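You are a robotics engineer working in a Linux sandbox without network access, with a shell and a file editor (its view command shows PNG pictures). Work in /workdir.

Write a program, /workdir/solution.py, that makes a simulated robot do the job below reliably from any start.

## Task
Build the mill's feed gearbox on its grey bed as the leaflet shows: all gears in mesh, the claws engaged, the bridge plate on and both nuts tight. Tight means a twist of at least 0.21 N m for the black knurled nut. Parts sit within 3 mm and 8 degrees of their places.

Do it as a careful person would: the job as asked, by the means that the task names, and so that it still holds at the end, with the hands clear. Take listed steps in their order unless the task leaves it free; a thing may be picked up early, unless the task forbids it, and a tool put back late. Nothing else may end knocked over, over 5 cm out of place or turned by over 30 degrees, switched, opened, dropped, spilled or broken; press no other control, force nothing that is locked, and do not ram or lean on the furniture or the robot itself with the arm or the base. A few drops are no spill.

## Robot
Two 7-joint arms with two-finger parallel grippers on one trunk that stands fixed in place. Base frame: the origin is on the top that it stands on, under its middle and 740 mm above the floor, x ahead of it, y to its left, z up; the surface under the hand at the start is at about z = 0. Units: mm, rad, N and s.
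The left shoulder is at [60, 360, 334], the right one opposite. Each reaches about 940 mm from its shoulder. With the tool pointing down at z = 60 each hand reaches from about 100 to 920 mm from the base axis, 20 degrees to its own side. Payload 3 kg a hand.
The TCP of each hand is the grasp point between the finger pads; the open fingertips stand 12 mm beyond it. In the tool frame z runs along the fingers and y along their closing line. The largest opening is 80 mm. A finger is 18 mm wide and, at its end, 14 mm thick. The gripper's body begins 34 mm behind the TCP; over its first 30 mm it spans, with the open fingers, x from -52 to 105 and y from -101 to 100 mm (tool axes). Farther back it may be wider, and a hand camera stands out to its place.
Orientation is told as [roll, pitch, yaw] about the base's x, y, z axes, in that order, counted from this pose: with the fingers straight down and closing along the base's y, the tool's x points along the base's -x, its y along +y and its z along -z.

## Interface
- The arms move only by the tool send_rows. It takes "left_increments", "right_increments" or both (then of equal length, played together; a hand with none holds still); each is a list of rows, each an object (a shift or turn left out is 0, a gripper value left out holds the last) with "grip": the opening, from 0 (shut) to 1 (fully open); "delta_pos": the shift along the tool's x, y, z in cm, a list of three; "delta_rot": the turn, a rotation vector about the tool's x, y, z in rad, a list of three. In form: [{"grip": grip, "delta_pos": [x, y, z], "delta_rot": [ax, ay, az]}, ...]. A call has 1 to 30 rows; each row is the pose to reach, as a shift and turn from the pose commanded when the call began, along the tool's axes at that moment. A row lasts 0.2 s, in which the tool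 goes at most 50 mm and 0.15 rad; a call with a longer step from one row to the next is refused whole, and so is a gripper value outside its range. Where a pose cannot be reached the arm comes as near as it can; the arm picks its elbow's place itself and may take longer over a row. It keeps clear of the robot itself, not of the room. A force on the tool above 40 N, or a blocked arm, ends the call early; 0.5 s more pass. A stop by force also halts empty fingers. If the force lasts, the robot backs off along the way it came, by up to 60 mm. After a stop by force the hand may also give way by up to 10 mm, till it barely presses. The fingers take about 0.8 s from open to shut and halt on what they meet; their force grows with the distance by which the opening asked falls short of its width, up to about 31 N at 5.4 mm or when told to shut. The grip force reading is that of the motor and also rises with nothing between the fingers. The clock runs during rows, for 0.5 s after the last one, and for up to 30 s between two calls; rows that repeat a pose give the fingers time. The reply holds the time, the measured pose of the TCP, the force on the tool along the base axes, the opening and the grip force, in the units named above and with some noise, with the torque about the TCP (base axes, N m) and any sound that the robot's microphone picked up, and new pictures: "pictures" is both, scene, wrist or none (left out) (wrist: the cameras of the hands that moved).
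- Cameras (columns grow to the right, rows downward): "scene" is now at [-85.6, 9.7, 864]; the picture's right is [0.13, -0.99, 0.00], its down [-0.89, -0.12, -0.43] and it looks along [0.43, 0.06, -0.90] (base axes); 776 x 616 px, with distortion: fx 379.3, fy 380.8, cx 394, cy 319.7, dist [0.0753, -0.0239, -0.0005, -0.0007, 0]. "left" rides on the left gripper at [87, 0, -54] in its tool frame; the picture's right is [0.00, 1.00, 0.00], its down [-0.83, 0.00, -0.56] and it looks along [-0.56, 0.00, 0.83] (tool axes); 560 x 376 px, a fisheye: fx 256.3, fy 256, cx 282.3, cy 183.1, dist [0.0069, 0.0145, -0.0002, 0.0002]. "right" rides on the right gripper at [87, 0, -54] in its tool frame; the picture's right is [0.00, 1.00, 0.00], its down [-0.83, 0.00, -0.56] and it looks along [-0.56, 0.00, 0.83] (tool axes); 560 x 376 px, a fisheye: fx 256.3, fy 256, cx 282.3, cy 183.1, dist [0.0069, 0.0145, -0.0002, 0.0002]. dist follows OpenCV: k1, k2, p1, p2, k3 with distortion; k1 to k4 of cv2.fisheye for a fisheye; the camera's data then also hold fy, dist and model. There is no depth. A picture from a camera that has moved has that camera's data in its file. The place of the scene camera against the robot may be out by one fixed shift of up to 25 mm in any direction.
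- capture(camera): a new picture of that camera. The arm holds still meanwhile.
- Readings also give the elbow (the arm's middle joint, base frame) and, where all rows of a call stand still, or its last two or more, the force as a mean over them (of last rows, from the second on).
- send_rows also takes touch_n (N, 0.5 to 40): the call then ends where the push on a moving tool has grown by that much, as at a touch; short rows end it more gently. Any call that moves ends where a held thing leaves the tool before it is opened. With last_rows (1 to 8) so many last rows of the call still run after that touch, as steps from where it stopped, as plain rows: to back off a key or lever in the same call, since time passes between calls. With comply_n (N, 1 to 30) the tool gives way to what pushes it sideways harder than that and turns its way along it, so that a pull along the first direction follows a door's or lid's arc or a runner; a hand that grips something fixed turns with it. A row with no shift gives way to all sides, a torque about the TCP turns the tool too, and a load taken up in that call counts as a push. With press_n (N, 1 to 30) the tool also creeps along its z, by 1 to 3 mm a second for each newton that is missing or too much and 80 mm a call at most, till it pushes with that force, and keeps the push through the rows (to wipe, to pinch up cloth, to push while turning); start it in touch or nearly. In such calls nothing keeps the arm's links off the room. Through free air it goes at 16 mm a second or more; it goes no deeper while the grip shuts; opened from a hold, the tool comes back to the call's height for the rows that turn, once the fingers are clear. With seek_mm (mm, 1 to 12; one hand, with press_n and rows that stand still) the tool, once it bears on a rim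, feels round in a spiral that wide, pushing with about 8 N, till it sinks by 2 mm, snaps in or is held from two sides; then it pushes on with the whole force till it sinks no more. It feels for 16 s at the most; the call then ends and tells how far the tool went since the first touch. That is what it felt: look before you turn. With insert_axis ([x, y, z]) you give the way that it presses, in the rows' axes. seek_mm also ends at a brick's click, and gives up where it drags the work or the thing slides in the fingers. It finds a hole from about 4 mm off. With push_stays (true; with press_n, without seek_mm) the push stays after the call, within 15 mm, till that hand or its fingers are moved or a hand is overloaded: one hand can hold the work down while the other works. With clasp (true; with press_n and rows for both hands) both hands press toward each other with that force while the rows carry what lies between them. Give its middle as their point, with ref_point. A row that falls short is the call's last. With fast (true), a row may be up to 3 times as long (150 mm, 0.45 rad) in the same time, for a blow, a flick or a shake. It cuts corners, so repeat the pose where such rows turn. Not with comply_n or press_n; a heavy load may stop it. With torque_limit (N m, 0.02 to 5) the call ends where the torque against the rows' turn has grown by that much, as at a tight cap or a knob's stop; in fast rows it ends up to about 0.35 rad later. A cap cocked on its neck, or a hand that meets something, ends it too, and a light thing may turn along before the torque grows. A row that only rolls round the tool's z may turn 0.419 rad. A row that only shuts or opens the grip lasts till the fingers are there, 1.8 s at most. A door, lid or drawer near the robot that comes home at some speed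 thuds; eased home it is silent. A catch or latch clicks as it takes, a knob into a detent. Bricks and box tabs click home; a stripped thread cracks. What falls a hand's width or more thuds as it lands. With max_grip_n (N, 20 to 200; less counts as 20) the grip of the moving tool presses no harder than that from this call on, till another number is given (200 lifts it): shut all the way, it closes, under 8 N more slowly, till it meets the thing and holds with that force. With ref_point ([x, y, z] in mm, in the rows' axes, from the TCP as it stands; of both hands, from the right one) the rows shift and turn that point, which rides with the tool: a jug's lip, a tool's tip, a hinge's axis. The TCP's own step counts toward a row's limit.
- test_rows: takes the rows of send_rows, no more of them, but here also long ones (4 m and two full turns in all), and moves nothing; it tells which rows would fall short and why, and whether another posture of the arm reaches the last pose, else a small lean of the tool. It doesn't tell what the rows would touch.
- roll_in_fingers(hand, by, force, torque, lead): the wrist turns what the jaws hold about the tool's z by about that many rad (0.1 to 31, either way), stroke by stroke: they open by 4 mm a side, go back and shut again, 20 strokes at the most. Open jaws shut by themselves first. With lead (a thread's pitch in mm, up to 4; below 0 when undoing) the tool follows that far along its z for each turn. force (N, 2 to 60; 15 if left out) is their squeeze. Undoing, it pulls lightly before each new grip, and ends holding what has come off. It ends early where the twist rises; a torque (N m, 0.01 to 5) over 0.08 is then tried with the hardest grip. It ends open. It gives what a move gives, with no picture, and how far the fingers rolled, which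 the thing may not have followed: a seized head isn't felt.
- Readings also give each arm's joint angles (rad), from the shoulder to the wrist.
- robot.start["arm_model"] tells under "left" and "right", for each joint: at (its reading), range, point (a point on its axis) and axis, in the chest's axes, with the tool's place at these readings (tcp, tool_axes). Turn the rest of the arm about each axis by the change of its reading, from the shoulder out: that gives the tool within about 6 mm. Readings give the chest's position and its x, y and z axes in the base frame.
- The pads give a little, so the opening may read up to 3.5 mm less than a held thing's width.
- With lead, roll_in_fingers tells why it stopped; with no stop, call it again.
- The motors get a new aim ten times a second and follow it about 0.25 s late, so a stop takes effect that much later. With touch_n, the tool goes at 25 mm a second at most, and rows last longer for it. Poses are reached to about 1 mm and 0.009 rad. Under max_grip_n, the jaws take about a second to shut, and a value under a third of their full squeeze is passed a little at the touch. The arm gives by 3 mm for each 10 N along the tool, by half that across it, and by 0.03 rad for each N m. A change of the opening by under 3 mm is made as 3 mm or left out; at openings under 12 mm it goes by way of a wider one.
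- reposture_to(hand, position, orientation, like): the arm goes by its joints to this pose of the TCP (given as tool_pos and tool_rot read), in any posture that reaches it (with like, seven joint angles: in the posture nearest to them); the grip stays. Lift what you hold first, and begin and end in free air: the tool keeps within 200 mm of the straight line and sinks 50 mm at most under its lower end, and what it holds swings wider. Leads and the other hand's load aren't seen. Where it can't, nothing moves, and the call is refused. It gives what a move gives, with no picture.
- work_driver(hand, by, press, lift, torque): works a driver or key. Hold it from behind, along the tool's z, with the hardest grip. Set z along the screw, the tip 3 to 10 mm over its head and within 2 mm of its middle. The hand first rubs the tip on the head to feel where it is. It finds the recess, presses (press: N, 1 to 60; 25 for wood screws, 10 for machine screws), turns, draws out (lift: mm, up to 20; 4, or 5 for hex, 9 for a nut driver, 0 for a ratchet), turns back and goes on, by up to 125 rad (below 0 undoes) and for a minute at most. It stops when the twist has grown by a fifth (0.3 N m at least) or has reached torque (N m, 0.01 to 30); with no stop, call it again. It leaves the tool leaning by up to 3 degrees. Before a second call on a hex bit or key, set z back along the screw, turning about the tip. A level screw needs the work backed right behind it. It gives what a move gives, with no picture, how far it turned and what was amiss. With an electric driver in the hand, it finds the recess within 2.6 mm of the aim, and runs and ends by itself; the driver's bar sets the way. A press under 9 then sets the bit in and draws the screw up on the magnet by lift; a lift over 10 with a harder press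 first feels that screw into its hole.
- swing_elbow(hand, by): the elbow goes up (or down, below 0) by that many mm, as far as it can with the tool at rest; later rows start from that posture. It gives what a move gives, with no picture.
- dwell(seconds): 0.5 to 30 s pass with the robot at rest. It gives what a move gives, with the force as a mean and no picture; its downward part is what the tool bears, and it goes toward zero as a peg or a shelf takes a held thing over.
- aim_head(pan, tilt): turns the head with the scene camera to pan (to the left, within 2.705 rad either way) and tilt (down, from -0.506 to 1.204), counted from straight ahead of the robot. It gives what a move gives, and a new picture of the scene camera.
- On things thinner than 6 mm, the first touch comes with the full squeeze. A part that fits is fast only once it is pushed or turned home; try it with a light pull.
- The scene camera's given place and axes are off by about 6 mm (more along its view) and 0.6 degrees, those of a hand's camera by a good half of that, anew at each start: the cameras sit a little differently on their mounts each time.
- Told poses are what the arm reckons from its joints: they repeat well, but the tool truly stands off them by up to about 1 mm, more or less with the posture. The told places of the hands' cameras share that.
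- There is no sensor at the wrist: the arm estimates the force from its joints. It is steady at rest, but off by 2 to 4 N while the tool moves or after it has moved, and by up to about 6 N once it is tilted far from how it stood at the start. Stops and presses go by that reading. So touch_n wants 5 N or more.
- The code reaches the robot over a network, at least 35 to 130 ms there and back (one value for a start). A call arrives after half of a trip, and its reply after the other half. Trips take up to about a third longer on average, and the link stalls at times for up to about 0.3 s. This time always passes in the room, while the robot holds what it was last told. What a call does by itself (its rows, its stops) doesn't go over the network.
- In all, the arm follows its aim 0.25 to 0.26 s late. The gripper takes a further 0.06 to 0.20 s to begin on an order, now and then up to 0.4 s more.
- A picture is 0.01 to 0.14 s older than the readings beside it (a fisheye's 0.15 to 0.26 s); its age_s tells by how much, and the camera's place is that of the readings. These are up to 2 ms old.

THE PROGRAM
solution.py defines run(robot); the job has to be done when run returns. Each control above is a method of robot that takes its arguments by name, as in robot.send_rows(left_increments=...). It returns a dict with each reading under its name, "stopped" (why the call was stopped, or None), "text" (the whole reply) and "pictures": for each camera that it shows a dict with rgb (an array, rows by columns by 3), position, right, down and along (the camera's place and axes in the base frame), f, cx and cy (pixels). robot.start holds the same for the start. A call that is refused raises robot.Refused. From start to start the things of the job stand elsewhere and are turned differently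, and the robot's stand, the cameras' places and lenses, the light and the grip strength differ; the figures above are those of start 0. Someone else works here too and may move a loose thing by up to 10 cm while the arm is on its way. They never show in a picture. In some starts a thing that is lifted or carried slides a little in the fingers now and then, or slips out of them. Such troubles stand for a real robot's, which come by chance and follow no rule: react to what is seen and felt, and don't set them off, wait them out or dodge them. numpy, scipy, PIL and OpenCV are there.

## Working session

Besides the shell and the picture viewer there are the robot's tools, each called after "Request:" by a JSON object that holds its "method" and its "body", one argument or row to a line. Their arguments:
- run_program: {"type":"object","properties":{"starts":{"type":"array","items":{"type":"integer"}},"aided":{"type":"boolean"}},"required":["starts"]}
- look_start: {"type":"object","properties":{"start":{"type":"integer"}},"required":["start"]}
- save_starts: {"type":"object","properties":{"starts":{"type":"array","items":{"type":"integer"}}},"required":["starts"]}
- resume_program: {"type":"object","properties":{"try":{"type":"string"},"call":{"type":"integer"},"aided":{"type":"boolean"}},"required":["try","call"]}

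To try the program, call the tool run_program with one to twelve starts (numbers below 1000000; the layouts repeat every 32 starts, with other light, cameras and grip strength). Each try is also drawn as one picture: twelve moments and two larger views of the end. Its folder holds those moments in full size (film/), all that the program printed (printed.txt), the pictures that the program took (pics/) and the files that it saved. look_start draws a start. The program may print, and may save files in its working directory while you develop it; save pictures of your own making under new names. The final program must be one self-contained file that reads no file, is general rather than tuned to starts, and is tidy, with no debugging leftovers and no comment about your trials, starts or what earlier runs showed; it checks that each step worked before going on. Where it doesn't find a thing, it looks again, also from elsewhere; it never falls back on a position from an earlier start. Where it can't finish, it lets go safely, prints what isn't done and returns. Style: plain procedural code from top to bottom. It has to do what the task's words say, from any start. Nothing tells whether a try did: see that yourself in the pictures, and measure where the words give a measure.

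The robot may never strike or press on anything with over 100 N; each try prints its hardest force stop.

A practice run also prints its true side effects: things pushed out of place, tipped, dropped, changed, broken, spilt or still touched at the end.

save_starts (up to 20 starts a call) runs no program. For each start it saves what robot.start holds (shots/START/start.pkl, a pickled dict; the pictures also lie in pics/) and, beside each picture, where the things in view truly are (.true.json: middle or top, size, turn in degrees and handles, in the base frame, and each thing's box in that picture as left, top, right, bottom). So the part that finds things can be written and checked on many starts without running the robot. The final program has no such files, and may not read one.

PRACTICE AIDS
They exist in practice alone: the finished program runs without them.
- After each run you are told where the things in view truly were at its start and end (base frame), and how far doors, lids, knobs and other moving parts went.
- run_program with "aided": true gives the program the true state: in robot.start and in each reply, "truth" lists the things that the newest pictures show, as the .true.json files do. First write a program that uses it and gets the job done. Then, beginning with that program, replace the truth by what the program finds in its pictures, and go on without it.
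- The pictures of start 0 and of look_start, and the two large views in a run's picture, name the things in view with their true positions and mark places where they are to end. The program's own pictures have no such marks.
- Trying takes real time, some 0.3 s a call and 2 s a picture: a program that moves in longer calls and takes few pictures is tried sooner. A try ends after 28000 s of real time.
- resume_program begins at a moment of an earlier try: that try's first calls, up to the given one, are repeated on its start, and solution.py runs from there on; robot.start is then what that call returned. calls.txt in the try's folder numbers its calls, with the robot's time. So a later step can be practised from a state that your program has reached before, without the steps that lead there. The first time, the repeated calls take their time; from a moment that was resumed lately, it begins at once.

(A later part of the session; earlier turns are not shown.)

Request:
{"method": "run_program", "body": {
  "starts": [192,193,194,195,196,197,198,199,200,201,202,203],
  "aided": true
}}

```text
start 192: the program ran to its end; ended at 1569 s after 962 calls; force stops 0; side effects: none; picture: runs/061_start192/film.png
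truly, at the start (base frame, mm): steel axle middle [319.0, 351.0, 44.0], turned -88.0 degrees; flanged bush middle [502.0, 222.0, 24.0], turned -8.0 degrees; steel axle middle [321.0, 311.0, 44.0], turned -88.0 degrees; flanged bush middle [173.0, 123.0, 24.0], turned -66.0 degrees; steel axle middle [322.0, 271.0, 44.0], turned -88.0 degrees; flanged bush middle [94.0, 195.0, 24.0], turned 75.0 degrees; black gear middle [432.0, -227.0, 21.0], turned -122.0 degrees; steel gear middle [469.0, 13.0, 12.0], turned -164.0 degrees; brass gear middle [216.0, -275.0, 12.0], turned 147.0 degrees; short spacer middle [241.0, -96.0, 12.0], turned 103.0 degrees; cream gear middle [357.0, -55.0, 9.0], turned 50.0 degrees; blue pillar middle [417.0, 114.0, 24.0], turned -20.0 degrees; blue pillar middle [375.0, 176.0, 24.0], turned -37.0 degrees; bridge plate middle [503.0, -209.0, 5.0], turned 91.0 degrees; black knurled nut middle [372.0, -221.0, 9.0], turned 86.0 degrees; black knurled nut middle [339.0, -324.0, 9.0], turned -27.0 degrees
truly, at the end (base frame, mm): steel axle middle [267.0, 5.0, 43.0], turned -102.0 degrees; steel axle middle [267.0, 57.0, 43.0], turned -79.0 degrees; steel axle middle [267.0, 110.0, 43.0], turned -83.0 degrees; black gear middle [268.0, 110.0, 45.0], turned -44.0 degrees; steel gear middle [267.0, 57.0, 36.0], turned 77.0 degrees; brass gear middle [266.0, 57.0, 54.0], turned 77.0 degrees; cream gear middle [267.0, 6.0, 56.0], turned -25.0 degrees; blue pillar middle [267.0, 158.0, 44.0], turned -6.0 degrees; blue pillar middle [267.0, -57.0, 44.0], turned 8.0 degrees; bridge plate middle [267.0, 50.0, 72.0], turned -90.0 degrees; black knurled nut middle [267.0, 158.0, 86.0], turned 177.0 degrees; black knurled nut middle [267.0,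 -57.0, 86.0], turned 36.0 degrees; gearbox leaflet middle [631.0, 50.0, 133.0], turned -90.0 degrees; graduated dial middle [252.0, -400.0, 10.0], turned -90.0 degrees
The gearbox is built.

start 193: the program ran to its end; ended at 1584 s after 1030 calls; force stops 1, the hardest at 40 N; side effects: none; picture: runs/061_start193/film.png
truly, at the start (base frame, mm): steel axle middle [168.0, 245.0, 44.0], turned -91.0 degrees; flanged bush middle [425.0, 330.0, 24.0], turned -86.0 degrees; steel axle middle [168.0, 205.0, 44.0], turned -91.0 degrees; flanged bush middle [184.0, -18.0, 24.0], turned 21.0 degrees; steel axle middle [167.0, 165.0, 44.0], turned -91.0 degrees; flanged bush middle [359.0, 268.0, 24.0], turned -124.0 degrees; black gear middle [455.0, 34.0, 21.0], turned -45.0 degrees; steel gear middle [404.0, -373.0, 12.0], turned 1.0 degrees; brass gear middle [110.0, -229.0, 12.0], turned -170.0 degrees; short spacer middle [220.0, -228.0, 12.0], turned -126.0 degrees; cream gear middle [473.0, -262.0, 9.0], turned -100.0 degrees; blue pillar middle [434.0, -51.0, 24.0], turned 43.0 degrees; blue pillar middle [253.0, 154.0, 24.0], turned 173.0 degrees; bridge plate middle [354.0, -166.0, 5.0], turned -85.0 degrees; black knurled nut middle [179.0, 65.0, 9.0], turned 70.0 degrees; black knurled nut middle [453.0, 154.0, 9.0], turned -61.0 degrees
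truly, at the end (base frame, mm): steel axle middle [267.0, -95.0, 43.0], turned -11.0 degrees; steel axle middle [267.0, -43.0, 43.0], turned -57.0 degrees; steel axle middle [267.0, 10.0, 43.0], turned -91.0 degrees; black gear middle [267.0, 10.0, 45.0], turned -97.0 degrees; steel gear middle [268.0, -43.0, 36.0], turned 3.0 degrees; brass gear middle [268.0, -43.0, 54.0], turned -107.0 degrees; cream gear middle [266.0, -95.0, 56.0], turned -55.0 degrees; blue pillar middle [267.0, 58.0, 44.0], turned 89.0 degrees; blue pillar middle [267.0, -157.0, 44.0], turned 129.0 degrees; bridge plate middle [267.0, -50.0, 72.0], turned -90.0 degrees; black knurled nut middle [267.0, -157.0, 86.0], turned -12.0 degrees; black knurled nut middle [267.0, 57.0, 86.0], turned -61.0 degrees; gearbox leaflet middle [631.0, -50.0, 133.0], turned -90.0 degrees; axle stand middle [168.0, 204.0, 10.0], turned -91.0 degrees
The gearbox is built.

start 194: the program ran to its end; ended at 1660 s after 1068 calls; force stops 0; side effects: none; picture: runs/061_start194/film.png
truly, at the start (base frame, mm): steel axle middle [354.0, 318.0, 44.0], turned -92.0 degrees; flanged bush middle [440.0, 203.0, 24.0], turned 65.0 degrees; steel axle middle [353.0, 278.0, 44.0], turned -92.0 degrees; flanged bush middle [499.0, 366.0, 24.0], turned -110.0 degrees; steel axle middle [351.0, 238.0, 44.0], turned -92.0 degrees; brass gear middle [317.0, -244.0, 12.0], turned 35.0 degrees; short spacer middle [382.0, -329.0, 12.0], turned -17.0 degrees; cream gear middle [118.0, 24.0, 9.0], turned 95.0 degrees; blue pillar middle [519.0, 263.0, 24.0], turned 81.0 degrees; blue pillar middle [231.0, 358.0, 24.0], turned 17.0 degrees; bridge plate middle [419.0, -54.0, 5.0], turned -73.0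 degrees; black knurled nut middle [330.0, 8.0, 9.0], turned 102.0 degrees; black knurled nut middle [406.0, -250.0, 9.0], turned 153.0 degrees; gearbox leaflet middle [620.0, -55.0, 133.0], turned -92.0 degrees
truly, at the end (base frame, mm): steel axle middle [267.0, -45.0, 43.0], turned -95.0 degrees; flanged bush middle [267.0, 60.0, 44.0], turned 19.0 degrees; steel axle middle [267.0, 8.0, 43.0], turned -101.0 degrees; steel axle middle [267.0, 60.0, 43.0], turned -102.0 degrees; black gear middle [267.0, 61.0, 45.0], turned 32.0 degrees; steel gear middle [266.0, 8.0, 36.0], turned 66.0 degrees; brass gear middle [267.0, 8.0, 54.0], turned 79.0 degrees; cream gear middle [267.0, -46.0, 56.0], turned 27.0 degrees; blue pillar middle [267.0, 107.0, 44.0], turned 36.0 degrees; blue pillar middle [267.0, -108.0, 44.0], turned -73.0 degrees; bridge plate middle [267.0, 0.0, 72.0], turned -90.0 degrees; black knurled nut middle [267.0, -108.0, 86.0], turned 146.0 degrees; black knurled nut middle [267.0, 107.0, 86.0], turned -147.0 degrees; axle stand middle [352.0, 278.0, 10.0], turned -92.0 degrees; bridge clamp middle [237.0, 765.0, 10.0], turned -85.0 degrees; locating pin stand middle [257.0, 920.0, 10.0], turned -90.0 degrees
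The gearbox is built.

start 195: the program ran to its end; ended at 2403 s after 2011 calls; force stops 76, the hardest at 60 N; side effects: none; picture: runs/061_start195/film.png
truly, at the start (base frame, mm): flanged bush middle [445.0, 179.0, 24.0], turned -19.0 degrees; steel axle middle [301.0, 195.0, 44.0], turned -53.0 degrees; flanged bush middle [526.0, 245.0, 24.0], turned 19.0 degrees; steel axle middle [325.0, 163.0, 44.0], turned -53.0 degrees; flanged bush middle [340.0, 352.0, 24.0], turned 47.0 degrees; black gear middle [349.0, -218.0, 21.0], turned 168.0 degrees; steel gear middle [166.0, 33.0, 12.0], turned 47.0 degrees; brass gear middle [393.0, -290.0, 12.0], turned 123.0 degrees; short spacer middle [338.0, -20.0, 12.0], turned -56.0 degrees; blue pillar middle [445.0, -192.0, 24.0], turned 85.0 degrees; bridge plate middle [397.0, -26.0, 5.0], turned -85.0 degrees; black knurled nut middle [338.0, -139.0, 9.0], turned 84.0 degrees; black knurled nut middle [344.0, -432.0, 9.0], turned 108.0 degrees; gearbox leaflet middle [625.0, -104.0, 133.0], turned -95.0 degrees; red handwheel middle [402.0, -540.0, 34.0], turned -90.0 degrees; axle stand middle [301.0, 195.0, 10.0], turned -53.0 degrees
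truly, at the end (base frame, mm): steel axle middle [267.0, -95.0, 43.0], turned -79.0 degrees; steel axle middle [267.0, -42.0, 43.0], turned -101.0 degrees; steel axle middle [267.0, 10.0, 43.0], turned -101.0 degrees; black gear middle [267.0, 11.0, 45.0], turned -180.0 degrees; steel gear middle [267.0, -42.0, 36.0], turned 148.0 degrees; brass gear middle [267.0, -42.0, 54.0], turned 157.0 degrees; cream gear middle [267.0, -95.0, 56.0], turned -76.0 degrees; blue pillar middle [267.0, -158.0, 44.0], turned 147.0 degrees; blue pillar middle [267.0, 57.0, 44.0], turned 130.0 degrees; bridge plate middle [267.0, -50.0, 72.0], turned -90.0 degrees; black knurled nut middle [267.0, 58.0, 86.0], turned -75.0 degrees; black knurled nut middle [267.0, -157.0, 91.0], turned -15.0 degrees; gearbox leaflet middle [625.0, -104.0, 133.0], turned -95.0 degrees; graduated dial middle [252.0, -500.0, 10.0], turned -90.0 degrees; axle stand middle [300.0, 194.0, 10.0], turned -53.0 degrees
Stopped: the nut could not be set in. Not done: nut.

start 196: the program ran to its end; ended at 1628 s after 997 calls; force stops 0; side effects: none; picture: runs/061_start196/film.png
truly, at the start (base frame, mm): steel axle middle [183.0, 246.0, 44.0], turned -79.0 degrees; flanged bush middle [420.0, 184.0, 24.0], turned 118.0 degrees; steel axle middle [191.0, 207.0, 44.0], turned -79.0 degrees; flanged bush middle [258.0, 154.0, 24.0], turned -72.0 degrees; steel axle middle [198.0, 168.0, 44.0], turned -79.0 degrees; flanged bush middle [431.0, -178.0, 24.0], turned 34.0 degrees; black gear middle [231.0, -307.0, 21.0], turned 16.0 degrees; steel gear middle [324.0, -283.0, 12.0], turned 37.0 degrees; brass gear middle [456.0, -259.0, 12.0], turned -166.0 degrees; short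 spacer middle [412.0, -434.0, 12.0], turned 166.0 degrees; cream gear middle [78.0, -182.0, 9.0], turned 93.0 degrees; blue pillar middle [433.0, 124.0, 24.0], turned -81.0 degrees; blue pillar middle [492.0, 161.0, 24.0], turned 50.0 degrees; bridge plate middle [340.0, -57.0, 5.0], turned -92.0 degrees; black knurled nut middle [346.0, 176.0, 9.0], turned 113.0 degrees; black knurled nut middle [138.0, -52.0, 9.0], turned -129.0 degrees
truly, at the end (base frame, mm): steel axle middle [267.0, -95.0, 43.0], turned -4.0 degrees; steel axle middle [267.0, -43.0, 43.0], turned -56.0 degrees; steel axle middle [267.0, 10.0, 43.0], turned -105.0 degrees; black gear middle [267.0, 11.0, 45.0], turned 178.0 degrees; steel gear middle [267.0, -43.0, 36.0], turned 7.0 degrees; brass gear middle [266.0, -43.0, 54.0], turned -115.0 degrees; cream gear middle [267.0, -96.0, 56.0], turned 108.0 degrees; blue pillar middle [267.0, 57.0, 44.0], turned -66.0 degrees; blue pillar middle [267.0, -158.0, 44.0], turned 34.0 degrees; bridge plate middle [267.0, -50.0, 72.0], turned -90.0 degrees; black knurled nut middle [267.0, 57.0, 86.0], turned 151.0 degrees; black knurled nut middle [267.0, -158.0, 86.0], turned -149.0 degrees; gearbox leaflet middle [640.0, -80.0, 133.0], turned -92.0 degrees; axle stand middle [190.0, 206.0, 10.0], turned -79.0 degrees
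The gearbox is built.

start 197: the program ran to its end; ended at 1815 s after 1113 calls; force stops 8, the hardest at 61 N; side effects: none; picture: runs/061_start197/film.png
truly, at the start (base frame, mm): steel axle middle [291.0, 241.0, 44.0], turned -113.0 degrees; flanged bush middle [504.0, 44.0, 24.0], turned -7.0 degrees; steel axle middle [275.0, 204.0, 44.0], turned -113.0 degrees; flanged bush middle [406.0, 245.0, 24.0], turned 73.0 degrees; steel axle middle [260.0, 167.0, 44.0], turned -113.0 degrees; flanged bush middle [368.0, 381.0, 24.0], turned 87.0 degrees; black gear middle [417.0, -129.0, 21.0], turned -88.0 degrees; steel gear middle [168.0, -223.0, 12.0], turned -153.0 degrees; brass gear middle [196.0, -340.0, 12.0], turned -21.0 degrees; short spacer middle [517.0, -331.0, 12.0], turned -153.0 degrees; cream gear middle [316.0, -363.0, 9.0], turned -74.0 degrees; blue pillar middle [89.0, -22.0, 24.0], turned -93.0 degrees; blue pillar middle [143.0, 197.0, 24.0], turned -84.0 degrees; bridge plate middle [341.0, -51.0, 5.0], turned -89.0 degrees; black knurled nut middle [301.0, -248.0, 9.0], turned -93.0 degrees; black knurled nut middle [184.0, 9.0, 9.0], turned -93.0 degrees
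truly, at the end (base frame, mm): steel axle middle [267.0, -95.0, 43.0], turned -158.0 degrees; steel axle middle [267.0, -42.0, 43.0], turned -101.0 degrees; steel axle middle [267.0, 10.0, 43.0], turned -101.0 degrees; black gear middle [266.0, 11.0, 45.0], turned -88.0 degrees; steel gear middle [267.0, -42.0, 36.0], turned -76.0 degrees; brass gear middle [267.0, -42.0, 54.0], turned 47.0 degrees; cream gear middle [267.0, -96.0, 56.0], turned -75.0 degrees; blue pillar middle [267.0, -158.0, 44.0], turned 27.0 degrees; blue pillar middle [267.0, 57.0, 44.0], turned -54.0 degrees; bridge plate middle [267.0, -50.0, 72.0], turned -90.0 degrees; black knurled nut middle [267.0, -158.0, 86.0], turned -68.0 degrees; black knurled nut middle [267.0, 57.0, 86.0], turned -144.0 degrees; gearbox leaflet middle [636.0, -84.0, 133.0], turned -91.0 degrees; axle stand middle [275.0, 203.0, 10.0], turned -113.0 degrees
The gearbox is built.

start 198: the program ran to its end; ended at 1573 s after 1006 calls; force stops 0; side effects: none; picture: runs/061_start198/film.png
truly, at the start (base frame, mm): steel axle middle [213.0, 327.0, 44.0], turned -84.0 degrees; flanged bush middle [381.0, 418.0, 24.0], turned -73.0 degrees; steel axle middle [218.0, 287.0, 44.0], turned -84.0 degrees; flanged bush middle [475.0, 252.0, 24.0], turned -152.0 degrees; steel axle middle [222.0, 247.0, 44.0], turned -84.0 degrees; flanged bush middle [381.0, 293.0, 24.0], turned -146.0 degrees; steel gear middle [327.0, -137.0, 12.0], turned 35.0 degrees; short spacer middle [180.0, -77.0, 12.0], turned 179.0 degrees; cream gear middle [447.0, -79.0, 9.0], turned 63.0 degrees; blue pillar middle [321.0, 311.0, 24.0], turned 147.0 degrees; blue pillar middle [111.0, 61.0, 24.0],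 turned -10.0 degrees; bridge plate middle [383.0, 108.0, 5.0], turned -88.0 degrees; black knurled nut middle [457.0, 105.0, 9.0], turned -160.0 degrees; black knurled nut middle [175.0, 25.0, 9.0], turned 112.0 degrees; gearbox leaflet middle [631.0, 47.0, 133.0], turned -89.0 degrees; axle stand middle [218.0, 287.0, 10.0], turned -84.0 degrees
truly, at the end (base frame, mm): steel axle middle [267.0, 57.0, 43.0], turned -146.0 degrees; steel axle middle [267.0, 5.0, 43.0], turned 157.0 degrees; steel axle middle [267.0, 110.0, 43.0], turned -101.0 degrees; black gear middle [268.0, 110.0, 45.0], turned -42.0 degrees; steel gear middle [267.0, 57.0, 36.0], turned -38.0 degrees; brass gear middle [268.0, 58.0, 54.0], turned 94.0 degrees; cream gear middle [266.0, 5.0, 56.0], turned 141.0 degrees; blue pillar middle [267.0, -58.0, 44.0], turned 147.0 degrees; blue pillar middle [267.0, 158.0, 44.0], turned -40.0 degrees; bridge plate middle [267.0, 50.0, 72.0], turned -90.0 degrees; black knurled nut middle [267.0, 158.0, 86.0], turned -10.0 degrees; black knurled nut middle [267.0, -57.0, 86.0], turned 93.0 degrees; axle stand middle [217.0, 285.0, 10.0], turned -84.0 degrees; gearbox leaflet middle [631.0, 47.0, 133.0], turned -89.0 degrees
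The gearbox is built.

start 199: the program ran to its end; ended at 1623 s after 1008 calls; force stops 0; side effects: none; picture: runs/061_start199/film.png
truly, at the start (base frame, mm): steel axle middle [55.0, 219.0, 44.0], turned -66.0 degrees; flanged bush middle [120.0, 68.0, 24.0], turned 8.0 degrees; steel axle middle [71.0, 182.0, 44.0], turned -66.0 degrees; flanged bush middle [281.0, 54.0, 24.0], turned -12.0 degrees; steel axle middle [88.0, 146.0, 44.0], turned -66.0 degrees; flanged bush middle [439.0, 152.0, 24.0], turned -69.0 degrees; black gear middle [445.0, -274.0, 21.0], turned 80.0 degrees; steel gear middle [236.0, -310.0, 12.0], turned -35.0 degrees; brass gear middle [119.0, -109.0, 12.0], turned -153.0 degrees; short spacer middle [432.0, -89.0, 12.0], turned 80.0 degrees; cream gear middle [396.0, -185.0, 9.0], turned -74.0 degrees; blue pillar middle [376.0, 243.0, 24.0], turned 96.0 degrees; blue pillar middle [253.0, 300.0, 24.0], turned 77.0 degrees; bridge plate middle [336.0, 31.0, 5.0], turned -92.0 degrees; black knurled nut middle [245.0, 250.0, 9.0], turned 119.0 degrees; black knurled nut middle [159.0, -210.0, 9.0], turned 159.0 degrees
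truly, at the end (base frame, mm): steel axle middle [217.0, -45.0, 43.0], turned 25.0 degrees; steel axle middle [217.0, 7.0, 43.0], turned -79.0 degrees; steel axle middle [217.0, 60.0, 43.0], turned -79.0 degrees; black gear middle [217.0, 61.0, 45.0], turned 153.0 degrees; steel gear middle [217.0, 7.0, 36.0], turned 125.0 degrees; brass gear middle [217.0, 7.0, 54.0], turned 127.0 degrees; cream gear middle [217.0, -45.0, 56.0], turned -29.0 degrees; blue pillar middle [217.0, 108.0, 44.0], turned 111.0 degrees; blue pillar middle [217.0, -108.0, 44.0], turned 32.0 degrees; bridge plate middle [217.0, 0.0, 72.0], turned -90.0 degrees; black knurled nut middle [217.0, 108.0, 86.0], turned 121.0 degrees; black knurled nut middle [217.0, -107.0, 86.0], turned -103.0 degrees; axle stand middle [72.0, 181.0, 10.0], turned -66.0 degrees; gearbox leaflet middle [587.0, 12.0, 133.0], turned -92.0 degrees
The gearbox is built.

start 200: the program ran to its end; ended at 1900 s after 1255 calls; force stops 0; side effects: none; picture: runs/061_start200/film.png
truly, at the start (base frame, mm): steel axle middle [245.0, 212.0, 44.0], turned -74.0 degrees; flanged bush middle [407.0, 309.0, 24.0], turned 87.0 degrees; steel axle middle [256.0, 173.0, 44.0], turned -74.0 degrees; flanged bush middle [344.0, -40.0, 24.0], turned 12.0 degrees; steel axle middle [267.0, 135.0, 44.0], turned -74.0 degrees; flanged bush middle [348.0, 40.0, 24.0], turned -84.0 degrees; black gear middle [205.0, -295.0, 21.0], turned 140.0 degrees; steel gear middle [468.0, -334.0, 12.0], turned -59.0 degrees; brass gear middle [310.0, -294.0, 12.0], turned 65.0 degrees; short spacer middle [207.0, 12.0, 12.0], turned 64.0 degrees; cream gear middle [443.0, -211.0, 9.0], turned -51.0 degrees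; blue pillar middle [111.0, 93.0, 24.0], turned -34.0 degrees; blue pillar middle [426.0, 195.0, 24.0], turned 22.0 degrees; bridge plate middle [429.0, -13.0, 5.0], turned -101.0 degrees; black knurled nut middle [95.0, 9.0, 9.0], turned 117.0 degrees; black knurled nut middle [142.0, -92.0, 9.0], turned 92.0 degrees
truly, at the end (base frame, mm): steel axle middle [267.0, -95.0, 43.0], turned -135.0 degrees; steel axle middle [267.0, -42.0, 43.0], turned -88.0 degrees; steel axle middle [267.0, 10.0, 43.0], turned -75.0 degrees; black gear middle [267.0, 10.0, 45.0], turned 32.0 degrees; steel gear middle [268.0, -43.0, 36.0], turned -59.0 degrees; brass gear middle [267.0, -43.0, 54.0], turned 68.0 degrees; cream gear middle [267.0, -94.0, 56.0], turned -22.0 degrees; blue pillar middle [267.0, -157.0, 44.0], turned -34.0 degrees; blue pillar middle [267.0, 57.0, 44.0], turned 7.0 degrees; bridge plate middle [267.0, -50.0, 72.0], turned -90.0 degrees; black knurled nut middle [267.0, -157.0, 86.0], turned 82.0 degrees; black knurled nut middle [267.0, 58.0, 86.0], turned 67.0 degrees; axle stand middle [256.0, 172.0, 10.0], turned -74.0 degrees; gearbox leaflet middle [634.0, -39.0, 133.0], turned -87.0 degrees
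The gearbox is built.

start 201: the program ran to its end; ended at 1498 s after 948 calls; force stops 0; side effects: none; picture: runs/061_start201/film.png
truly, at the start (base frame, mm): steel axle middle [228.0, 281.0, 44.0], turned -105.0 degrees; flanged bush middle [110.0, 211.0, 24.0], turned 157.0 degrees; steel axle middle [218.0, 242.0, 44.0], turned -105.0 degrees; flanged bush middle [384.0, 292.0, 24.0], turned 147.0 degrees; steel axle middle [207.0, 204.0, 44.0], turned -105.0 degrees; flanged bush middle [364.0, 378.0, 24.0], turned 77.0 degrees; black gear middle [191.0, 102.0, 21.0], turned -172.0 degrees; steel gear middle [330.0, -199.0, 12.0], turned 98.0 degrees; brass gear middle [128.0, -217.0, 12.0], turned -163.0 degrees; short spacer middle [179.0, -45.0, 12.0], turned -112.0 degrees; cream gear middle [462.0, -221.0, 9.0], turned 5.0 degrees; blue pillar middle [541.0, 319.0, 24.0], turned 75.0 degrees; blue pillar middle [359.0, -77.0, 24.0], turned -32.0 degrees; bridge plate middle [460.0, 0.0, 5.0], turned -107.0 degrees; black knurled nut middle [364.0, 123.0, 9.0], turned -170.0 degrees; black knurled nut middle [360.0, 208.0, 9.0], turned -118.0 degrees
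truly, at the end (base frame, mm): steel axle middle [267.0, 5.0, 43.0], turned -13.0 degrees; steel axle middle [267.0, 57.0, 43.0], turned -124.0 degrees; steel axle middle [267.0, 110.0, 43.0], turned -92.0 degrees; black gear middle [267.0, 110.0, 45.0], turned -59.0 degrees; steel gear middle [267.0, 58.0, 36.0], turned 176.0 degrees; brass gear middle [267.0, 57.0, 54.0], turned 65.0 degrees; cream gear middle [267.0, 6.0, 56.0], turned 35.0 degrees; blue pillar middle [267.0, -58.0, 44.0], turned 45.0 degrees; blue pillar middle [267.0, 158.0, 44.0], turned -46.0 degrees; bridge plate middle [267.0, 50.0, 72.0], turned -90.0 degrees; black knurled nut middle [267.0, 158.0, 86.0], turned -171.0 degrees; black knurled nut middle [267.0, -57.0, 86.0], turned -15.0 degrees; axle stand middle [217.0, 241.0, 10.0], turned -105.0 degrees; gearbox leaflet middle [643.0, 26.0, 133.0], turned -91.0 degrees; graduated dial middle [252.0, -400.0, 10.0], turned -90.0 degrees
The gearbox is built.

start 202: the program ran to its end; ended at 1621 s after 998 calls; force stops 0; side effects: none; picture: runs/061_start202/film.png
truly, at the start (base frame, mm): steel axle middle [267.0, 214.0, 44.0], turned -113.0 degrees; flanged bush middle [336.0, -23.0, 24.0], turned -61.0 degrees; steel axle middle [251.0, 178.0, 44.0], turned -113.0 degrees; flanged bush middle [168.0, 132.0, 24.0], turned 55.0 degrees; steel axle middle [235.0, 141.0, 44.0], turned -113.0 degrees; flanged bush middle [391.0, 185.0, 24.0], turned -151.0 degrees; black gear middle [115.0, -57.0, 21.0], turned -157.0 degrees; steel gear middle [295.0, -242.0, 12.0], turned -107.0 degrees; brass gear middle [478.0, -137.0, 12.0], turned 172.0 degrees; short spacer middle [407.0, -340.0, 12.0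], turned -166.0 degrees; cream gear middle [442.0, -253.0, 9.0], turned -39.0 degrees; blue pillar middle [95.0, 53.0, 24.0], turned 177.0 degrees; blue pillar middle [442.0, 184.0, 24.0], turned 101.0 degrees; bridge plate middle [402.0, -21.0, 5.0], turned -87.0 degrees; black knurled nut middle [419.0, 271.0, 9.0], turned 97.0 degrees; black knurled nut middle [481.0, -27.0, 9.0], turned -78.0 degrees
truly, at the end (base frame, mm): steel axle middle [267.0, -95.0, 43.0], turned -11.0 degrees; steel axle middle [267.0, -42.0, 43.0], turned -99.0 degrees; steel axle middle [267.0, 10.0, 43.0], turned -100.0 degrees; black gear middle [267.0, 10.0, 45.0], turned -81.0 degrees; steel gear middle [267.0, -42.0, 36.0], turned -134.0 degrees; brass gear middle [267.0, -42.0, 54.0], turned -119.0 degrees; cream gear middle [267.0, -95.0, 56.0], turned -3.0 degrees; blue pillar middle [267.0, -158.0, 44.0], turned -138.0 degrees; blue pillar middle [267.0, 57.0, 44.0], turned 71.0 degrees; bridge plate middle [267.0, -49.0, 72.0], turned -90.0 degrees; black knurled nut middle [267.0, 57.0, 86.0], turned 66.0 degrees; black knurled nut middle [267.0, -158.0, 86.0], turned -153.0 degrees; axle stand middle [250.0, 174.0, 10.0], turned -113.0 degrees; gearbox leaflet middle [627.0, -32.0, 133.0], turned -88.0 degrees
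The gearbox is built.

start 203: the program ran to its end; ended at 1587 s after 1068 calls; force stops 0; side effects: none; picture: runs/061_start203/film.png
truly, at the start (base frame, mm): steel axle middle [233.0, 348.0, 44.0], turned -93.0 degrees; flanged bush middle [36.0, 154.0, 24.0], turned -89.0 degrees; steel axle middle [231.0, 308.0, 44.0], turned -93.0 degrees; flanged bush middle [176.0, 72.0, 24.0], turned 40.0 degrees; steel axle middle [229.0, 268.0, 44.0], turned -93.0 degrees; flanged bush middle [117.0, 170.0, 24.0], turned 167.0 degrees; black gear middle [402.0, -66.0, 21.0], turned -20.0 degrees; steel gear middle [315.0, -170.0, 12.0], turned 32.0 degrees; brass gear middle [140.0, -157.0, 12.0], turned -172.0 degrees; short spacer middle [211.0, -161.0, 12.0], turned -38.0 degrees; cream gear middle [461.0, -216.0, 9.0], turned -66.0 degrees; blue pillar middle [311.0, 308.0, 24.0], turned -9.0 degrees; blue pillar middle [321.0, -45.0, 24.0], turned 158.0 degrees; bridge plate middle [375.0, 117.0, 5.0], turned -98.0 degrees; black knurled nut middle [297.0, 247.0, 9.0], turned -130.0 degrees; black knurled nut middle [439.0, 138.0, 9.0], turned 88.0 degrees
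truly, at the end (base frame, mm): steel axle middle [267.0, 5.0, 43.0], turned -82.0 degrees; flanged bush middle [267.0, 110.0, 44.0], turned -104.0 degrees; steel axle middle [267.0, 58.0, 43.0], turned -145.0 degrees; flanged bush middle [267.0, 5.0, 44.0], turned 89.0 degrees; steel axle middle [267.0, 110.0, 43.0], turned -107.0 degrees; black gear middle [267.0, 111.0, 45.0], turned 10.0 degrees; steel gear middle [267.0, 58.0, 36.0], turned 66.0 degrees; brass gear middle [267.0, 58.0, 54.0], turned 179.0 degrees; cream gear middle [267.0, 5.0, 56.0], turned -35.0 degrees; blue pillar middle [267.0, 158.0, 44.0], turned 22.0 degrees; blue pillar middle [267.0, -58.0, 44.0], turned 85.0 degrees; bridge plate middle [267.0, 51.0, 72.0], turned -90.0 degrees; black knurled nut middle [267.0, -57.0, 86.0], turned 166.0 degrees; black knurled nut middle [267.0, 158.0, 86.0], turned -112.0 degrees; axle stand middle [230.0, 307.0, 10.0], turned -92.0 degrees; gearbox leaflet middle [587.0, 173.0, 133.0], turned -96.0 degrees
The gearbox is built.
```

```bash
cd /workdir; grep -n "SAVE step16" runs/061_start195/log.txt; awk '/SAVE step15/{f=1} f' runs/061_start195/log.txt | grep -v "^   stroke" | cut -c1-230 | head -90
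```

```text
SAVE step15 t 1220.2
('nut', -115.0, 78.0) left (-0.35, 0.0, 0.0, 43.0, 7, 0.0, 0.0) [ 344.  -432.6    0. ] lean 0.00 cost 11.6 True t 1220.2
   way not clear [144.27 852.4  379.64] [ 345.98 -432.66  194.81] [ 45.  45.  45.  45.  45.  45.  45.  45.  45.  17.  -8. -38. -54. -58. -59. -58. -52. -45. -22.  -9.  -1.  17.  45.  45.  45.]
   way not clear [131.91 773.3  279.35] [ 345.98 -432.66  194.81] [ 45.  45.  45.  45.  45.  45.  45.  45.  28.  22.  20.  -5. -30. -43. -51. -54. -45. -30. -18.  -7.  -1.  19.  45.  45.  45.]
   way not clear [131.46 773.17 279.26] [ 345.98 -432.66  194.81] [ 45.  45.  45.  45.  45.  45.  45.  45.  28.  22.  20.  -5. -30. -43. -51. -54. -45. -30. -18.  -7.  -1.  19.  45.  45.  45.]
   refused left [237.2 -35.  280. ] [ 345.85 -432.6   195.  ] [ 1.03 -0.28  0.12  2.52  0.04  0.9  -0.11] [ 1.21  0.96  0.02  1.05  0.02  0.78 -0.1 ] it found no way there; nothing moved
   refused left [237.9 -34.9 280.6] [ 345.85 -432.6   195.  ] [ 1.22 -0.41 -0.09  2.76  0.06  0.45 -0.22] [ 1.21  0.96  0.02  1.05  0.02  0.78 -0.1 ] it found no way there; nothing moved
   way not clear [130.77 773.81 399.8 ] [ 345.98 -432.66  194.81] [ 45.  45.  45.  45.  45.  45.  45.  45.  45.  45.  24.  -6. -31. -47. -55. -53. -47. -31. -18.   0.   7.  26.  45.  45.  45.]
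   way not clear [131.32 773.2  398.85] [ 345.98 -432.66  194.81] [ 45.  45.  45.  45.  45.  45.  45.  45.  45.  45.  23.  -6. -30. -47. -54. -53. -46. -31. -18.   0.   7.  26.  45.  45.  45.]
   refused left [237.2 -35.7 400.7] [ 345.85 -432.6   195.  ] [ 1.03 -0.39  0.1   2.3   0.04  1.23 -0.1 ] [ 1.21  0.96  0.02  1.05  0.02  0.78 -0.1 ] it found no way there; nothing moved
   refused left [237.5 -35.4 400.4] [ 345.85 -432.6   195.  ] [ 1.14 -0.58 -0.01  2.56  0.07  0.81 -0.21] [ 1.21  0.96  0.02  1.05  0.02  0.78 -0.1 ] it found no way there; nothing moved
('nut', -115.0, 78.0) left (-0.35, 0.0, 0.0, 43.0, -4, 0.0, 0.0) [ 344.  -432.6    0. ] lean 0.00 cost 31.2 True t 1246.3
   refused left [237.5 -35.4 400.4] [ 348.01 -423.48  195.  ] [ 1.14 -0.58 -0.01  2.56  0.07  0.81 -0.21] [ 1.24  0.92 -0.02  1.12 -0.02  0.75  0.1 ] it found no way there; nothing moved
   refused left [238.9 -23.4 280.2] [ 348.01 -423.48  195.  ] [ 1.23 -0.45 -0.11  2.79  0.04  0.45 -0.21] [ 1.24  0.92 -0.02  1.12 -0.02  0.75  0.1 ] it found no way there; nothing moved
   refused left [239.2 -23.5 280. ] [ 348.01 -423.48  195.  ] [ 1.16 -0.31 -0.03  2.54 -0.01  0.91 -0.01] [ 1.24  0.92 -0.02  1.12 -0.02  0.75  0.1 ] it found no way there; nothing moved
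   refused left [237.5 -34.2 280.3] [ 348.01 -423.48  195.  ] [ 1.05 -0.28  0.09  2.52  0.04  0.91 -0.1 ] [ 1.24  0.92 -0.02  1.12 -0.02  0.75  0.1 ] it found no way there; nothing moved
   refused left [237.1 -34.6 280.1] [ 348.01 -423.48  195.  ] [ 1.11 -0.41  0.04  2.77  0.03  0.44 -0.01] [ 1.24  0.92 -0.02  1.12 -0.02  0.75  0.1 ] it found no way there; nothing moved
   refused left [239.1 -23.  400.4] [ 348.01 -423.48  195.  ] [ 1.16 -0.62 -0.04  2.59  0.06  0.83 -0.22] [ 1.24  0.92 -0.02  1.12 -0.02  0.75  0.1 ] it found no way there; nothing moved
   refused left [238.5 -23.1 400.1] [ 348.01 -423.48  195.  ] [ 1.14 -0.43 -0.    2.33 -0.    1.23 -0.01] [ 1.24  0.92 -0.02  1.12 -0.02  0.75  0.1 ] it found no way there; nothing moved
   refused left [237.8 -34.2 400.1] [ 348.01 -423.48  195.  ] [ 1.03 -0.4   0.1   2.3   0.04  1.23 -0.11] [ 1.24  0.92 -0.02  1.12 -0.02  0.75  0.1 ] it found no way there; nothing moved
   refused left [237.4 -34.6 400.2] [ 348.01 -423.48  195.  ] [ 1.12 -0.58  0.03  2.57  0.02  0.81  0.  ] [ 1.24  0.92 -0.02  1.12 -0.02  0.75  0.1 ] it found no way there; nothing moved
   refused left [237.4 -34.6 400.2] [ 348.19 -422.65  195.  ] [ 1.12 -0.58  0.03  2.57  0.02  0.81  0.  ] [ 1.16  0.93  0.07  1.11  0.05  0.77 -0.3 ] it found no way there; nothing moved
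   refused left [238.9 -23.1 280.1] [ 348.19 -422.65  195.  ] [ 1.1  -0.45  0.04  2.79  0.03  0.45 -0.02] [ 1.16  0.93  0.07  1.11  0.05  0.77 -0.3 ] it found no way there; nothing moved
   refused left [238.9 -23.2 280.4] [ 348.19 -422.65  195.  ] [ 1.18 -0.31 -0.04  2.55 -0.02  0.9   0.  ] [ 1.16  0.93  0.07  1.11  0.05  0.77 -0.3 ] it found no way there; nothing moved
   refused left [237.8 -34.3 280.3] [ 348.19 -422.65  195.  ] [ 1.05 -0.28  0.1   2.52  0.03  0.9  -0.1 ] [ 1.16  0.93  0.07  1.11  0.05  0.77 -0.3 ] it found no way there; nothing moved
   refused left [237.3 -34.  280.1] [ 348.19 -422.65  195.  ] [ 1.31 -0.42 -0.2   2.76  0.09  0.47 -0.42] [ 1.16  0.93  0.07  1.11  0.05  0.77 -0.3 ] it found no way there; nothing moved
   refused left [239.2 -22.7 400.3] [ 348.19 -422.65  195.  ] [ 1.13 -0.62  0.    2.59  0.01  0.82 -0.01] [ 1.16  0.93  0.07  1.11  0.05  0.77 -0.3 ] it found no way there; nothing moved
   refused left [239.  -22.9 400.1] [ 348.19 -422.65  195.  ] [ 1.12 -0.43  0.01  2.33  0.01  1.23 -0.02] [ 1.16  0.93  0.07  1.11  0.05  0.77 -0.3 ] it found no way there; nothing moved
   refused left [237.9 -34.5 400.3] [ 348.19 -422.65  195.  ] [ 1.02 -0.39  0.11  2.3   0.04  1.23 -0.11] [ 1.16  0.93  0.07  1.11  0.05  0.77 -0.3 ] it found no way there; nothing moved
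   refused left [237.3 -34.7 400. ] [ 348.19 -422.65  195.  ] [ 1.33 -0.59 -0.2   2.56  0.01  0.83 -0.33] [ 1.16  0.93  0.07  1.11  0.05  0.77 -0.3 ] it found no way there; nothing moved
   refused left [237.3 -34.7 400. ] [ 348.13 -422.94  195.  ] [ 1.33 -0.59 -0.2   2.56  0.01  0.83 -0.33] [ 1.2   0.92  0.03  1.12  0.01  0.75 -0.1 ] it found no way there; nothing moved
   refused left [238.9 -23.3 279.6] [ 348.13 -422.94  195.  ] [ 1.33 -0.45 -0.24  2.78  0.05  0.47 -0.4 ] [ 1.2   0.92  0.03  1.12  0.01  0.75 -0.1 ] it found no way there; nothing moved
   refused left [239.2 -22.8 280.1] [ 348.13 -422.94  195.  ] [ 1.22 -0.31 -0.08  2.55 -0.03  0.9   0.01] [ 1.2   0.92  0.03  1.12  0.01  0.75 -0.1 ] it found no way there; nothing moved
   refused left [237.2 -34.4 280.1] [ 348.13 -422.94  195.  ] [ 1.04 -0.28  0.1   2.52  0.04  0.9  -0.1 ] [ 1.2   0.92  0.03  1.12  0.01  0.75 -0.1 ] it found no way there; nothing moved
   refused left [237.3 -34.5 280.1] [ 348.13 -422.94  195.  ] [ 1.21 -0.41 -0.07  2.76  0.06  0.45 -0.22] [ 1.2   0.92  0.03  1.12  0.01  0.75 -0.1 ] it found no way there; nothing moved
   refused left [238.6 -23.7 400.5] [ 348.13 -422.94  195.  ] [ 1.33 -0.62 -0.21  2.58 -0.02  0.84 -0.31] [ 1.2   0.92  0.03  1.12  0.01  0.75 -0.1 ] it found no way there; nothing moved
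   refused left [239.1 -22.9 400.4] [ 348.13 -422.94  195.  ] [ 1.19 -0.42 -0.04  2.33 -0.02  1.24  0.  ] [ 1.2   0.92  0.03  1.12  0.01  0.75 -0.1 ] it found no way there; nothing moved
   refused left [237.5 -34.1 400.5] [ 348.13 -422.94  195.  ] [ 1.03 -0.4   0.1   2.3   0.04  1.23 -0.11] [ 1.2   0.92  0.03  1.12  0.01  0.75 -0.1 ] it found no way there; nothing moved
   refused left [237.9 -34.5 399.6] [ 348.13 -422.94  195.  ] [ 1.15 -0.58 -0.01  2.56  0.07  0.82 -0.21] [ 1.2   0.92  0.03  1.12  0.01  0.75 -0.1 ] it found no way there; nothing moved
   refused left [237.9 -34.5 399.6] [ 347.85 -424.2   195.  ] [ 1.15 -0.58 -0.01  2.56  0.07  0.82 -0.21] [ 1.25  0.93 -0.03  1.1  -0.09  0.77  0.3 ] it found no way there; nothing moved
   refused left [238.8 -23.1 280. ] [ 347.85 -424.2   195.  ] [ 1.22 -0.45 -0.1   2.79  0.04  0.46 -0.22] [ 1.25  0.93 -0.03  1.1  -0.09  0.77  0.3 ] it found no way there; nothing moved
   refused left [238.3 -23.3 279.9] [ 347.85 -424.2   195.  ] [ 1.16 -0.31 -0.02  2.55 -0.01  0.91 -0.01] [ 1.25  0.93 -0.03  1.1  -0.09  0.77  0.3 ] it found no way there; nothing moved
   refused left [237.6 -34.2 280.3] [ 347.85 -424.2   195.  ] [ 1.04 -0.28  0.1   2.52  0.04  0.91 -0.1 ] [ 1.25  0.93 -0.03  1.1  -0.09  0.77  0.3 ] it found no way there; nothing moved
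   refused left [237.4 -34.4 280. ] [ 347.85 -424.2   195.  ] [ 1.03 -0.41  0.13  2.76 -0.01  0.45  0.18] [ 1.25  0.93 -0.03  1.1  -0.09  0.77  0.3 ] it found no way there; nothing moved
   refused left [239.2 -23.3 400.9] [ 347.85 -424.2   195.  ] [ 1.15 -0.62 -0.03  2.59  0.06  0.83 -0.21] [ 1.25  0.93 -0.03  1.1  -0.09  0.77  0.3 ] it found no way there; nothing moved
   refused left [239.2 -22.7 399.9] [ 347.85 -424.2   195.  ] [ 1.14 -0.42 -0.    2.33  0.    1.24 -0.02] [ 1.25  0.93 -0.03  1.1  -0.09  0.77  0.3 ] it found no way there; nothing moved
   refused left [237.9 -34.  399.8] [ 347.85 -424.2   195.  ] [ 1.02 -0.39  0.11  2.3   0.04  1.23 -0.11] [ 1.25  0.93 -0.03  1.1  -0.09  0.77  0.3 ] it found no way there; nothing moved
   refused left [237.7 -34.2 400.1] [ 347.85 -424.2   195.  ] [ 1.09 -0.58  0.07  2.56 -0.03  0.82  0.18] [ 1.25  0.93 -0.03  1.1  -0.09  0.77  0.3 ] it found no way there; nothing moved
('nut', -115.0, 78.0) left (-0.35, 0.0, 0.0, 79.0, 7, 0.0, 22.0) [ 344.  -432.6    0. ] lean 0.00 cost 54.5 True t 1293.3
   refused left [237.7 -34.2 400.1] [ 345.57 -433.7   195.  ] [ 1.09 -0.58  0.07  2.56 -0.03  0.82  0.18] [ 1.13  0.98  0.13  1.01 -0.01  0.81 -0.3 ] it found no way there; nothing moved
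   refused left [238.7 -22.8 280.3] [ 345.57 -433.7   195.  ] [ 1.06 -0.45  0.09  2.79 -0.04  0.46  0.19] [ 1.13  0.98  0.13  1.01 -0.01  0.81 -0.3 ] it found no way there; nothing moved
   refused left [238.9 -22.8 280.2] [ 345.57 -433.7   195.  ] [ 1.17 -0.31 -0.04  2.55 -0.01  0.9  -0.01] [ 1.13  0.98  0.13  1.01 -0.01  0.81 -0.3 ] it found no way there; nothing moved
   refused left [237.6 -35.3 280.2] [ 345.57 -433.7   195.  ] [ 1.04 -0.28  0.11  2.52  0.04  0.9  -0.1 ] [ 1.13  0.98  0.13  1.01 -0.01  0.81 -0.3 ] it found no way there; nothing moved
   refused left [237.4 -35.3 280.1] [ 345.57 -433.7   195.  ] [ 1.39 -0.42 -0.27  2.75  0.04  0.47 -0.41] [ 1.13  0.98  0.13  1.01 -0.01  0.81 -0.3 ] it found no way there; nothing moved
   refused left [238.6 -22.8 400.8] [ 345.57 -433.7   195.  ] [ 0.96 -0.63  0.17  2.59  0.07  0.82  0.09] [ 1.13  0.98  0.13  1.01 -0.01  0.81 -0.3 ] it found no way there; nothing moved
   refused left [239.2 -23.1 399.8] [ 345.57 -433.7   195.  ] [ 1.13 -0.43  0.    2.33 -0.    1.23 -0.01] [ 1.13  0.98  0.13  1.01 -0.01  0.81 -0.3 ] it found no way there; nothing moved
   refused left [237.4 -35.3 400.1] [ 345.57 -433.7   195.  ] [ 1.05 -0.39  0.09  2.3   0.03  1.23 -0.11] [ 1.13  0.98  0.13  1.01 -0.01  0.81 -0.3 ] it found no way there; nothing moved
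   refused left [237.7 -35.6 399.9] [ 345.57 -433.7   195.  ] [ 1.23 -0.57 -0.1   2.55  0.09  0.83 -0.42] [ 1.13  0.98  0.13  1.01 -0.01  0.81 -0.3 ] it found no way there; nothing moved
   refused left [237.7 -35.6 399.9] [ 344.64 -437.22  195.  ] [ 1.23 -0.57 -0.1   2.55  0.09  0.83 -0.42] [ 1.17  0.99  0.1   1.   -0.05  0.81 -0.1 ] it found no way there; nothing moved
   refused left [238.9 -23.3 280.4] [ 344.64 -437.22  195.  ] [ 1.37 -0.46 -0.28  2.78  0.03  0.48 -0.42] [ 1.17  0.99  0.1   1.   -0.05  0.81 -0.1 ] it found no way there; nothing moved
   refused left [238.8 -23.6 279.9] [ 344.64 -437.22  195.  ] [ 1.18 -0.31 -0.04  2.55 -0.01  0.9  -0.01] [ 1.17  0.99  0.1   1.   -0.05  0.81 -0.1 ] it found no way there; nothing moved
   refused left [237.3 -35.6 279.6] [ 344.64 -437.22  195.  ] [ 1.04 -0.28  0.1   2.52  0.03  0.91 -0.1 ] [ 1.17  0.99  0.1   1.   -0.05  0.81 -0.1 ] it found no way there; nothing moved
   refused left [237.7 -35.7 279.8] [ 344.64 -437.22  195.  ] [ 1.28 -0.41 -0.15  2.76  0.01  0.45 -0.21] [ 1.17  0.99  0.1   1.   -0.05  0.81 -0.1 ] it found no way there; nothing moved
   refused left [238.4 -22.8 400.2] [ 344.64 -437.22  195.  ] [ 1.23 -0.61 -0.13  2.58  0.07  0.85 -0.41] [ 1.17  0.99  0.1   1.   -0.05  0.81 -0.1 ] it found no way there; nothing moved
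   refused left [238.8 -23.2 399.9] [ 344.64 -437.22  195.  ] [ 1.13 -0.42  0.01  2.33  0.    1.23 -0.02] [ 1.17  0.99  0.1   1.   -0.05  0.81 -0.1 ] it found no way there; nothing moved
   refused left [237.7 -35.5 400.1] [ 344.64 -437.22  195.  ] [ 1.05 -0.39  0.09  2.3   0.04  1.23 -0.11] [ 1.17  0.99  0.1   1.   -0.05  0.81 -0.1 ] it found no way there; nothing moved
   refused left [237.3 -35.4 400.3] [ 344.64 -437.22  195.  ] [ 1.2  -0.58 -0.07  2.56  0.04  0.81 -0.21] [ 1.17  0.99  0.1   1.   -0.05  0.81 -0.1 ] it found no way there; nothing moved
   refused left [237.3 -35.4 400.3] [ 346.4 -430.4  195. ] [ 1.2  -0.58 -0.07  2.56  0.04  0.81 -0.21] [ 1.13  0.98  0.12  1.01  0.07  0.84 -0.5 ] it found no way there; nothing moved
   refused left [238.7 -23.6 280.4] [ 346.4 -430.4  195. ] [ 1.32 -0.45 -0.22  2.79 -0.04  0.46 -0.19] [ 1.13  0.98  0.12  1.01  0.07  0.84 -0.5 ] it found no way there; nothing moved
   refused left [239.2 -23.1 279.8] [ 346.4 -430.4  195. ] [ 1.18 -0.31 -0.04  2.55 -0.02  0.9   0.  ] [ 1.13  0.98  0.12  1.01  0.07  0.84 -0.5 ] it found no way there; nothing moved
   refused left [237.5 -34.7 280. ] [ 346.4 -430.4  195. ] [ 1.04 -0.28  0.11  2.52  0.04  0.9  -0.1 ] [ 1.13  0.98  0.12  1.01  0.07  0.84 -0.5 ] it found no way there; nothing moved
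   refused left [237.7 -34.9 280.5] [ 346.4 -430.4  195. ] [ 1.42 -0.42 -0.32  2.73  0.1   0.5  -0.62] [ 1.13  0.98  0.12  1.01  0.07  0.84 -0.5 ] it found no way there; nothing moved
   refused left [239.3 -23.1 400.9] [ 346.4 -430.4  195. ] [ 1.23 -0.62 -0.11  2.58  0.01  0.83 -0.2 ] [ 1.13  0.98  0.12  1.01  0.07  0.84 -0.5 ] it found no way there; nothing moved
   refused left [238.9 -23.4 400.2] [ 346.4 -430.4  195. ] [ 1.14 -0.42 -0.01  2.33  0.    1.23 -0.02] [ 1.13  0.98  0.12  1.01  0.07  0.84 -0.5 ] it found no way there; nothing moved
   refused left [237.7 -34.6 399.6] [ 346.4 -430.4  195. ] [ 1.03 -0.39  0.1   2.3   0.04  1.23 -0.12] [ 1.13  0.98  0.12  1.01  0.07  0.84 -0.5 ] it found no way there; nothing moved
   refused left [237.2 -34.7 400. ] [ 346.4 -430.4  195. ] [ 1.39 -0.58 -0.26  2.54  0.03  0.86 -0.52] [ 1.13  0.98  0.12  1.01  0.07  0.84 -0.5 ] it found no way there; nothing moved
   refused left [237.2 -34.7 400. ] [ 343.76 -440.39  195.  ] [ 1.39 -0.58 -0.26  2.54  0.03  0.86 -0.52] [ 1.31  1.   -0.14  0.98  0.12  0.82  0.  ] it found no way there; nothing moved
   refused left [238.8 -23.1 280. ] [ 343.76 -440.39  195.  ] [ 1.41 -0.46 -0.33  2.77  0.09  0.51 -0.63] [ 1.31  1.   -0.14  0.98  0.12  0.82  0.  ] it found no way there; nothing moved
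   refused left [239.3 -23.2 280.1] [ 343.76 -440.39  195.  ] [ 1.18 -0.31 -0.05  2.55 -0.02  0.9   0.  ] [ 1.31  1.   -0.14  0.98  0.12  0.82  0.  ] it found no way there; nothing moved
   refused left [237.2 -35.8 280. ] [ 343.76 -440.39  195.  ] [ 1.05 -0.28  0.1   2.52  0.03  0.9  -0.1 ] [ 1.31  1.   -0.14  0.98  0.12  0.82  0.  ] it found no way there; nothing moved
   refused left [237.  -35.9 279.6] [ 343.76 -440.39  195.  ] [ 1.22 -0.41 -0.07  2.77 -0.04  0.44 -0.01] [ 1.31  1.   -0.14  0.98  0.12  0.82  0.  ] it found no way there; nothing moved
   refused left [238.4 -23.1 400.3] [ 343.76 -440.39  195.  ] [ 1.38 -0.62 -0.27  2.56  0.02  0.87 -0.52] [ 1.31  1.   -0.14  0.98  0.12  0.82  0.  ] it found no way there; nothing moved
   refused left [238.4 -23.2 400.2] [ 343.76 -440.39  195.  ] [ 1.18 -0.43 -0.04  2.33 -0.01  1.23  0.  ] [ 1.31  1.   -0.14  0.98  0.12  0.82  0.  ] it found no way there; nothing moved
   refused left [237.4 -36.  399.9] [ 343.76 -440.39  195.  ] [ 1.05 -0.39  0.08  2.3   0.04  1.23 -0.11] [ 1.31  1.   -0.14  0.98  0.12  0.82  0.  ] it found no way there; nothing moved
   refused left [237.2 -36.2 400.1] [ 343.76 -440.39  195.  ] [ 1.2  -0.58 -0.05  2.56 -0.02  0.81 -0.02] [ 1.31  1.   -0.14  0.98  0.12  0.82  0.  ] it found no way there; nothing moved
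('nut', -115.0, 78.0) right (-0.35, 0.0, 0.0, 43.0, -4, 0.0, 0.0) [ 344.  -432.6    0. ] lean 0.00 cost 69.5 True t 1340.8
   fit nut [ 343.8 -431.3    0. ] moved [-0.2  1.3  0. ] 0.00 score 0.77 truth 0.7
      try lean 0.00 yaw 0.00 floor 0 [ 343.8 -431.3    8.5] filled 0.72 [0.77] [0.43] spread 0.0 => 1.15
      try lean 1.57 yaw 3.93 floor 0 [ 348.5 -423.6   14.6] filled 0.64 [0.41] [0.15] spread 0.0 => 0.74
      try lean 3.14 yaw 0.00 floor 0 [ 344.  -431.1    8.5] filled 0.71 [0.48] [0.22] spread 0.0 => 0.82
```

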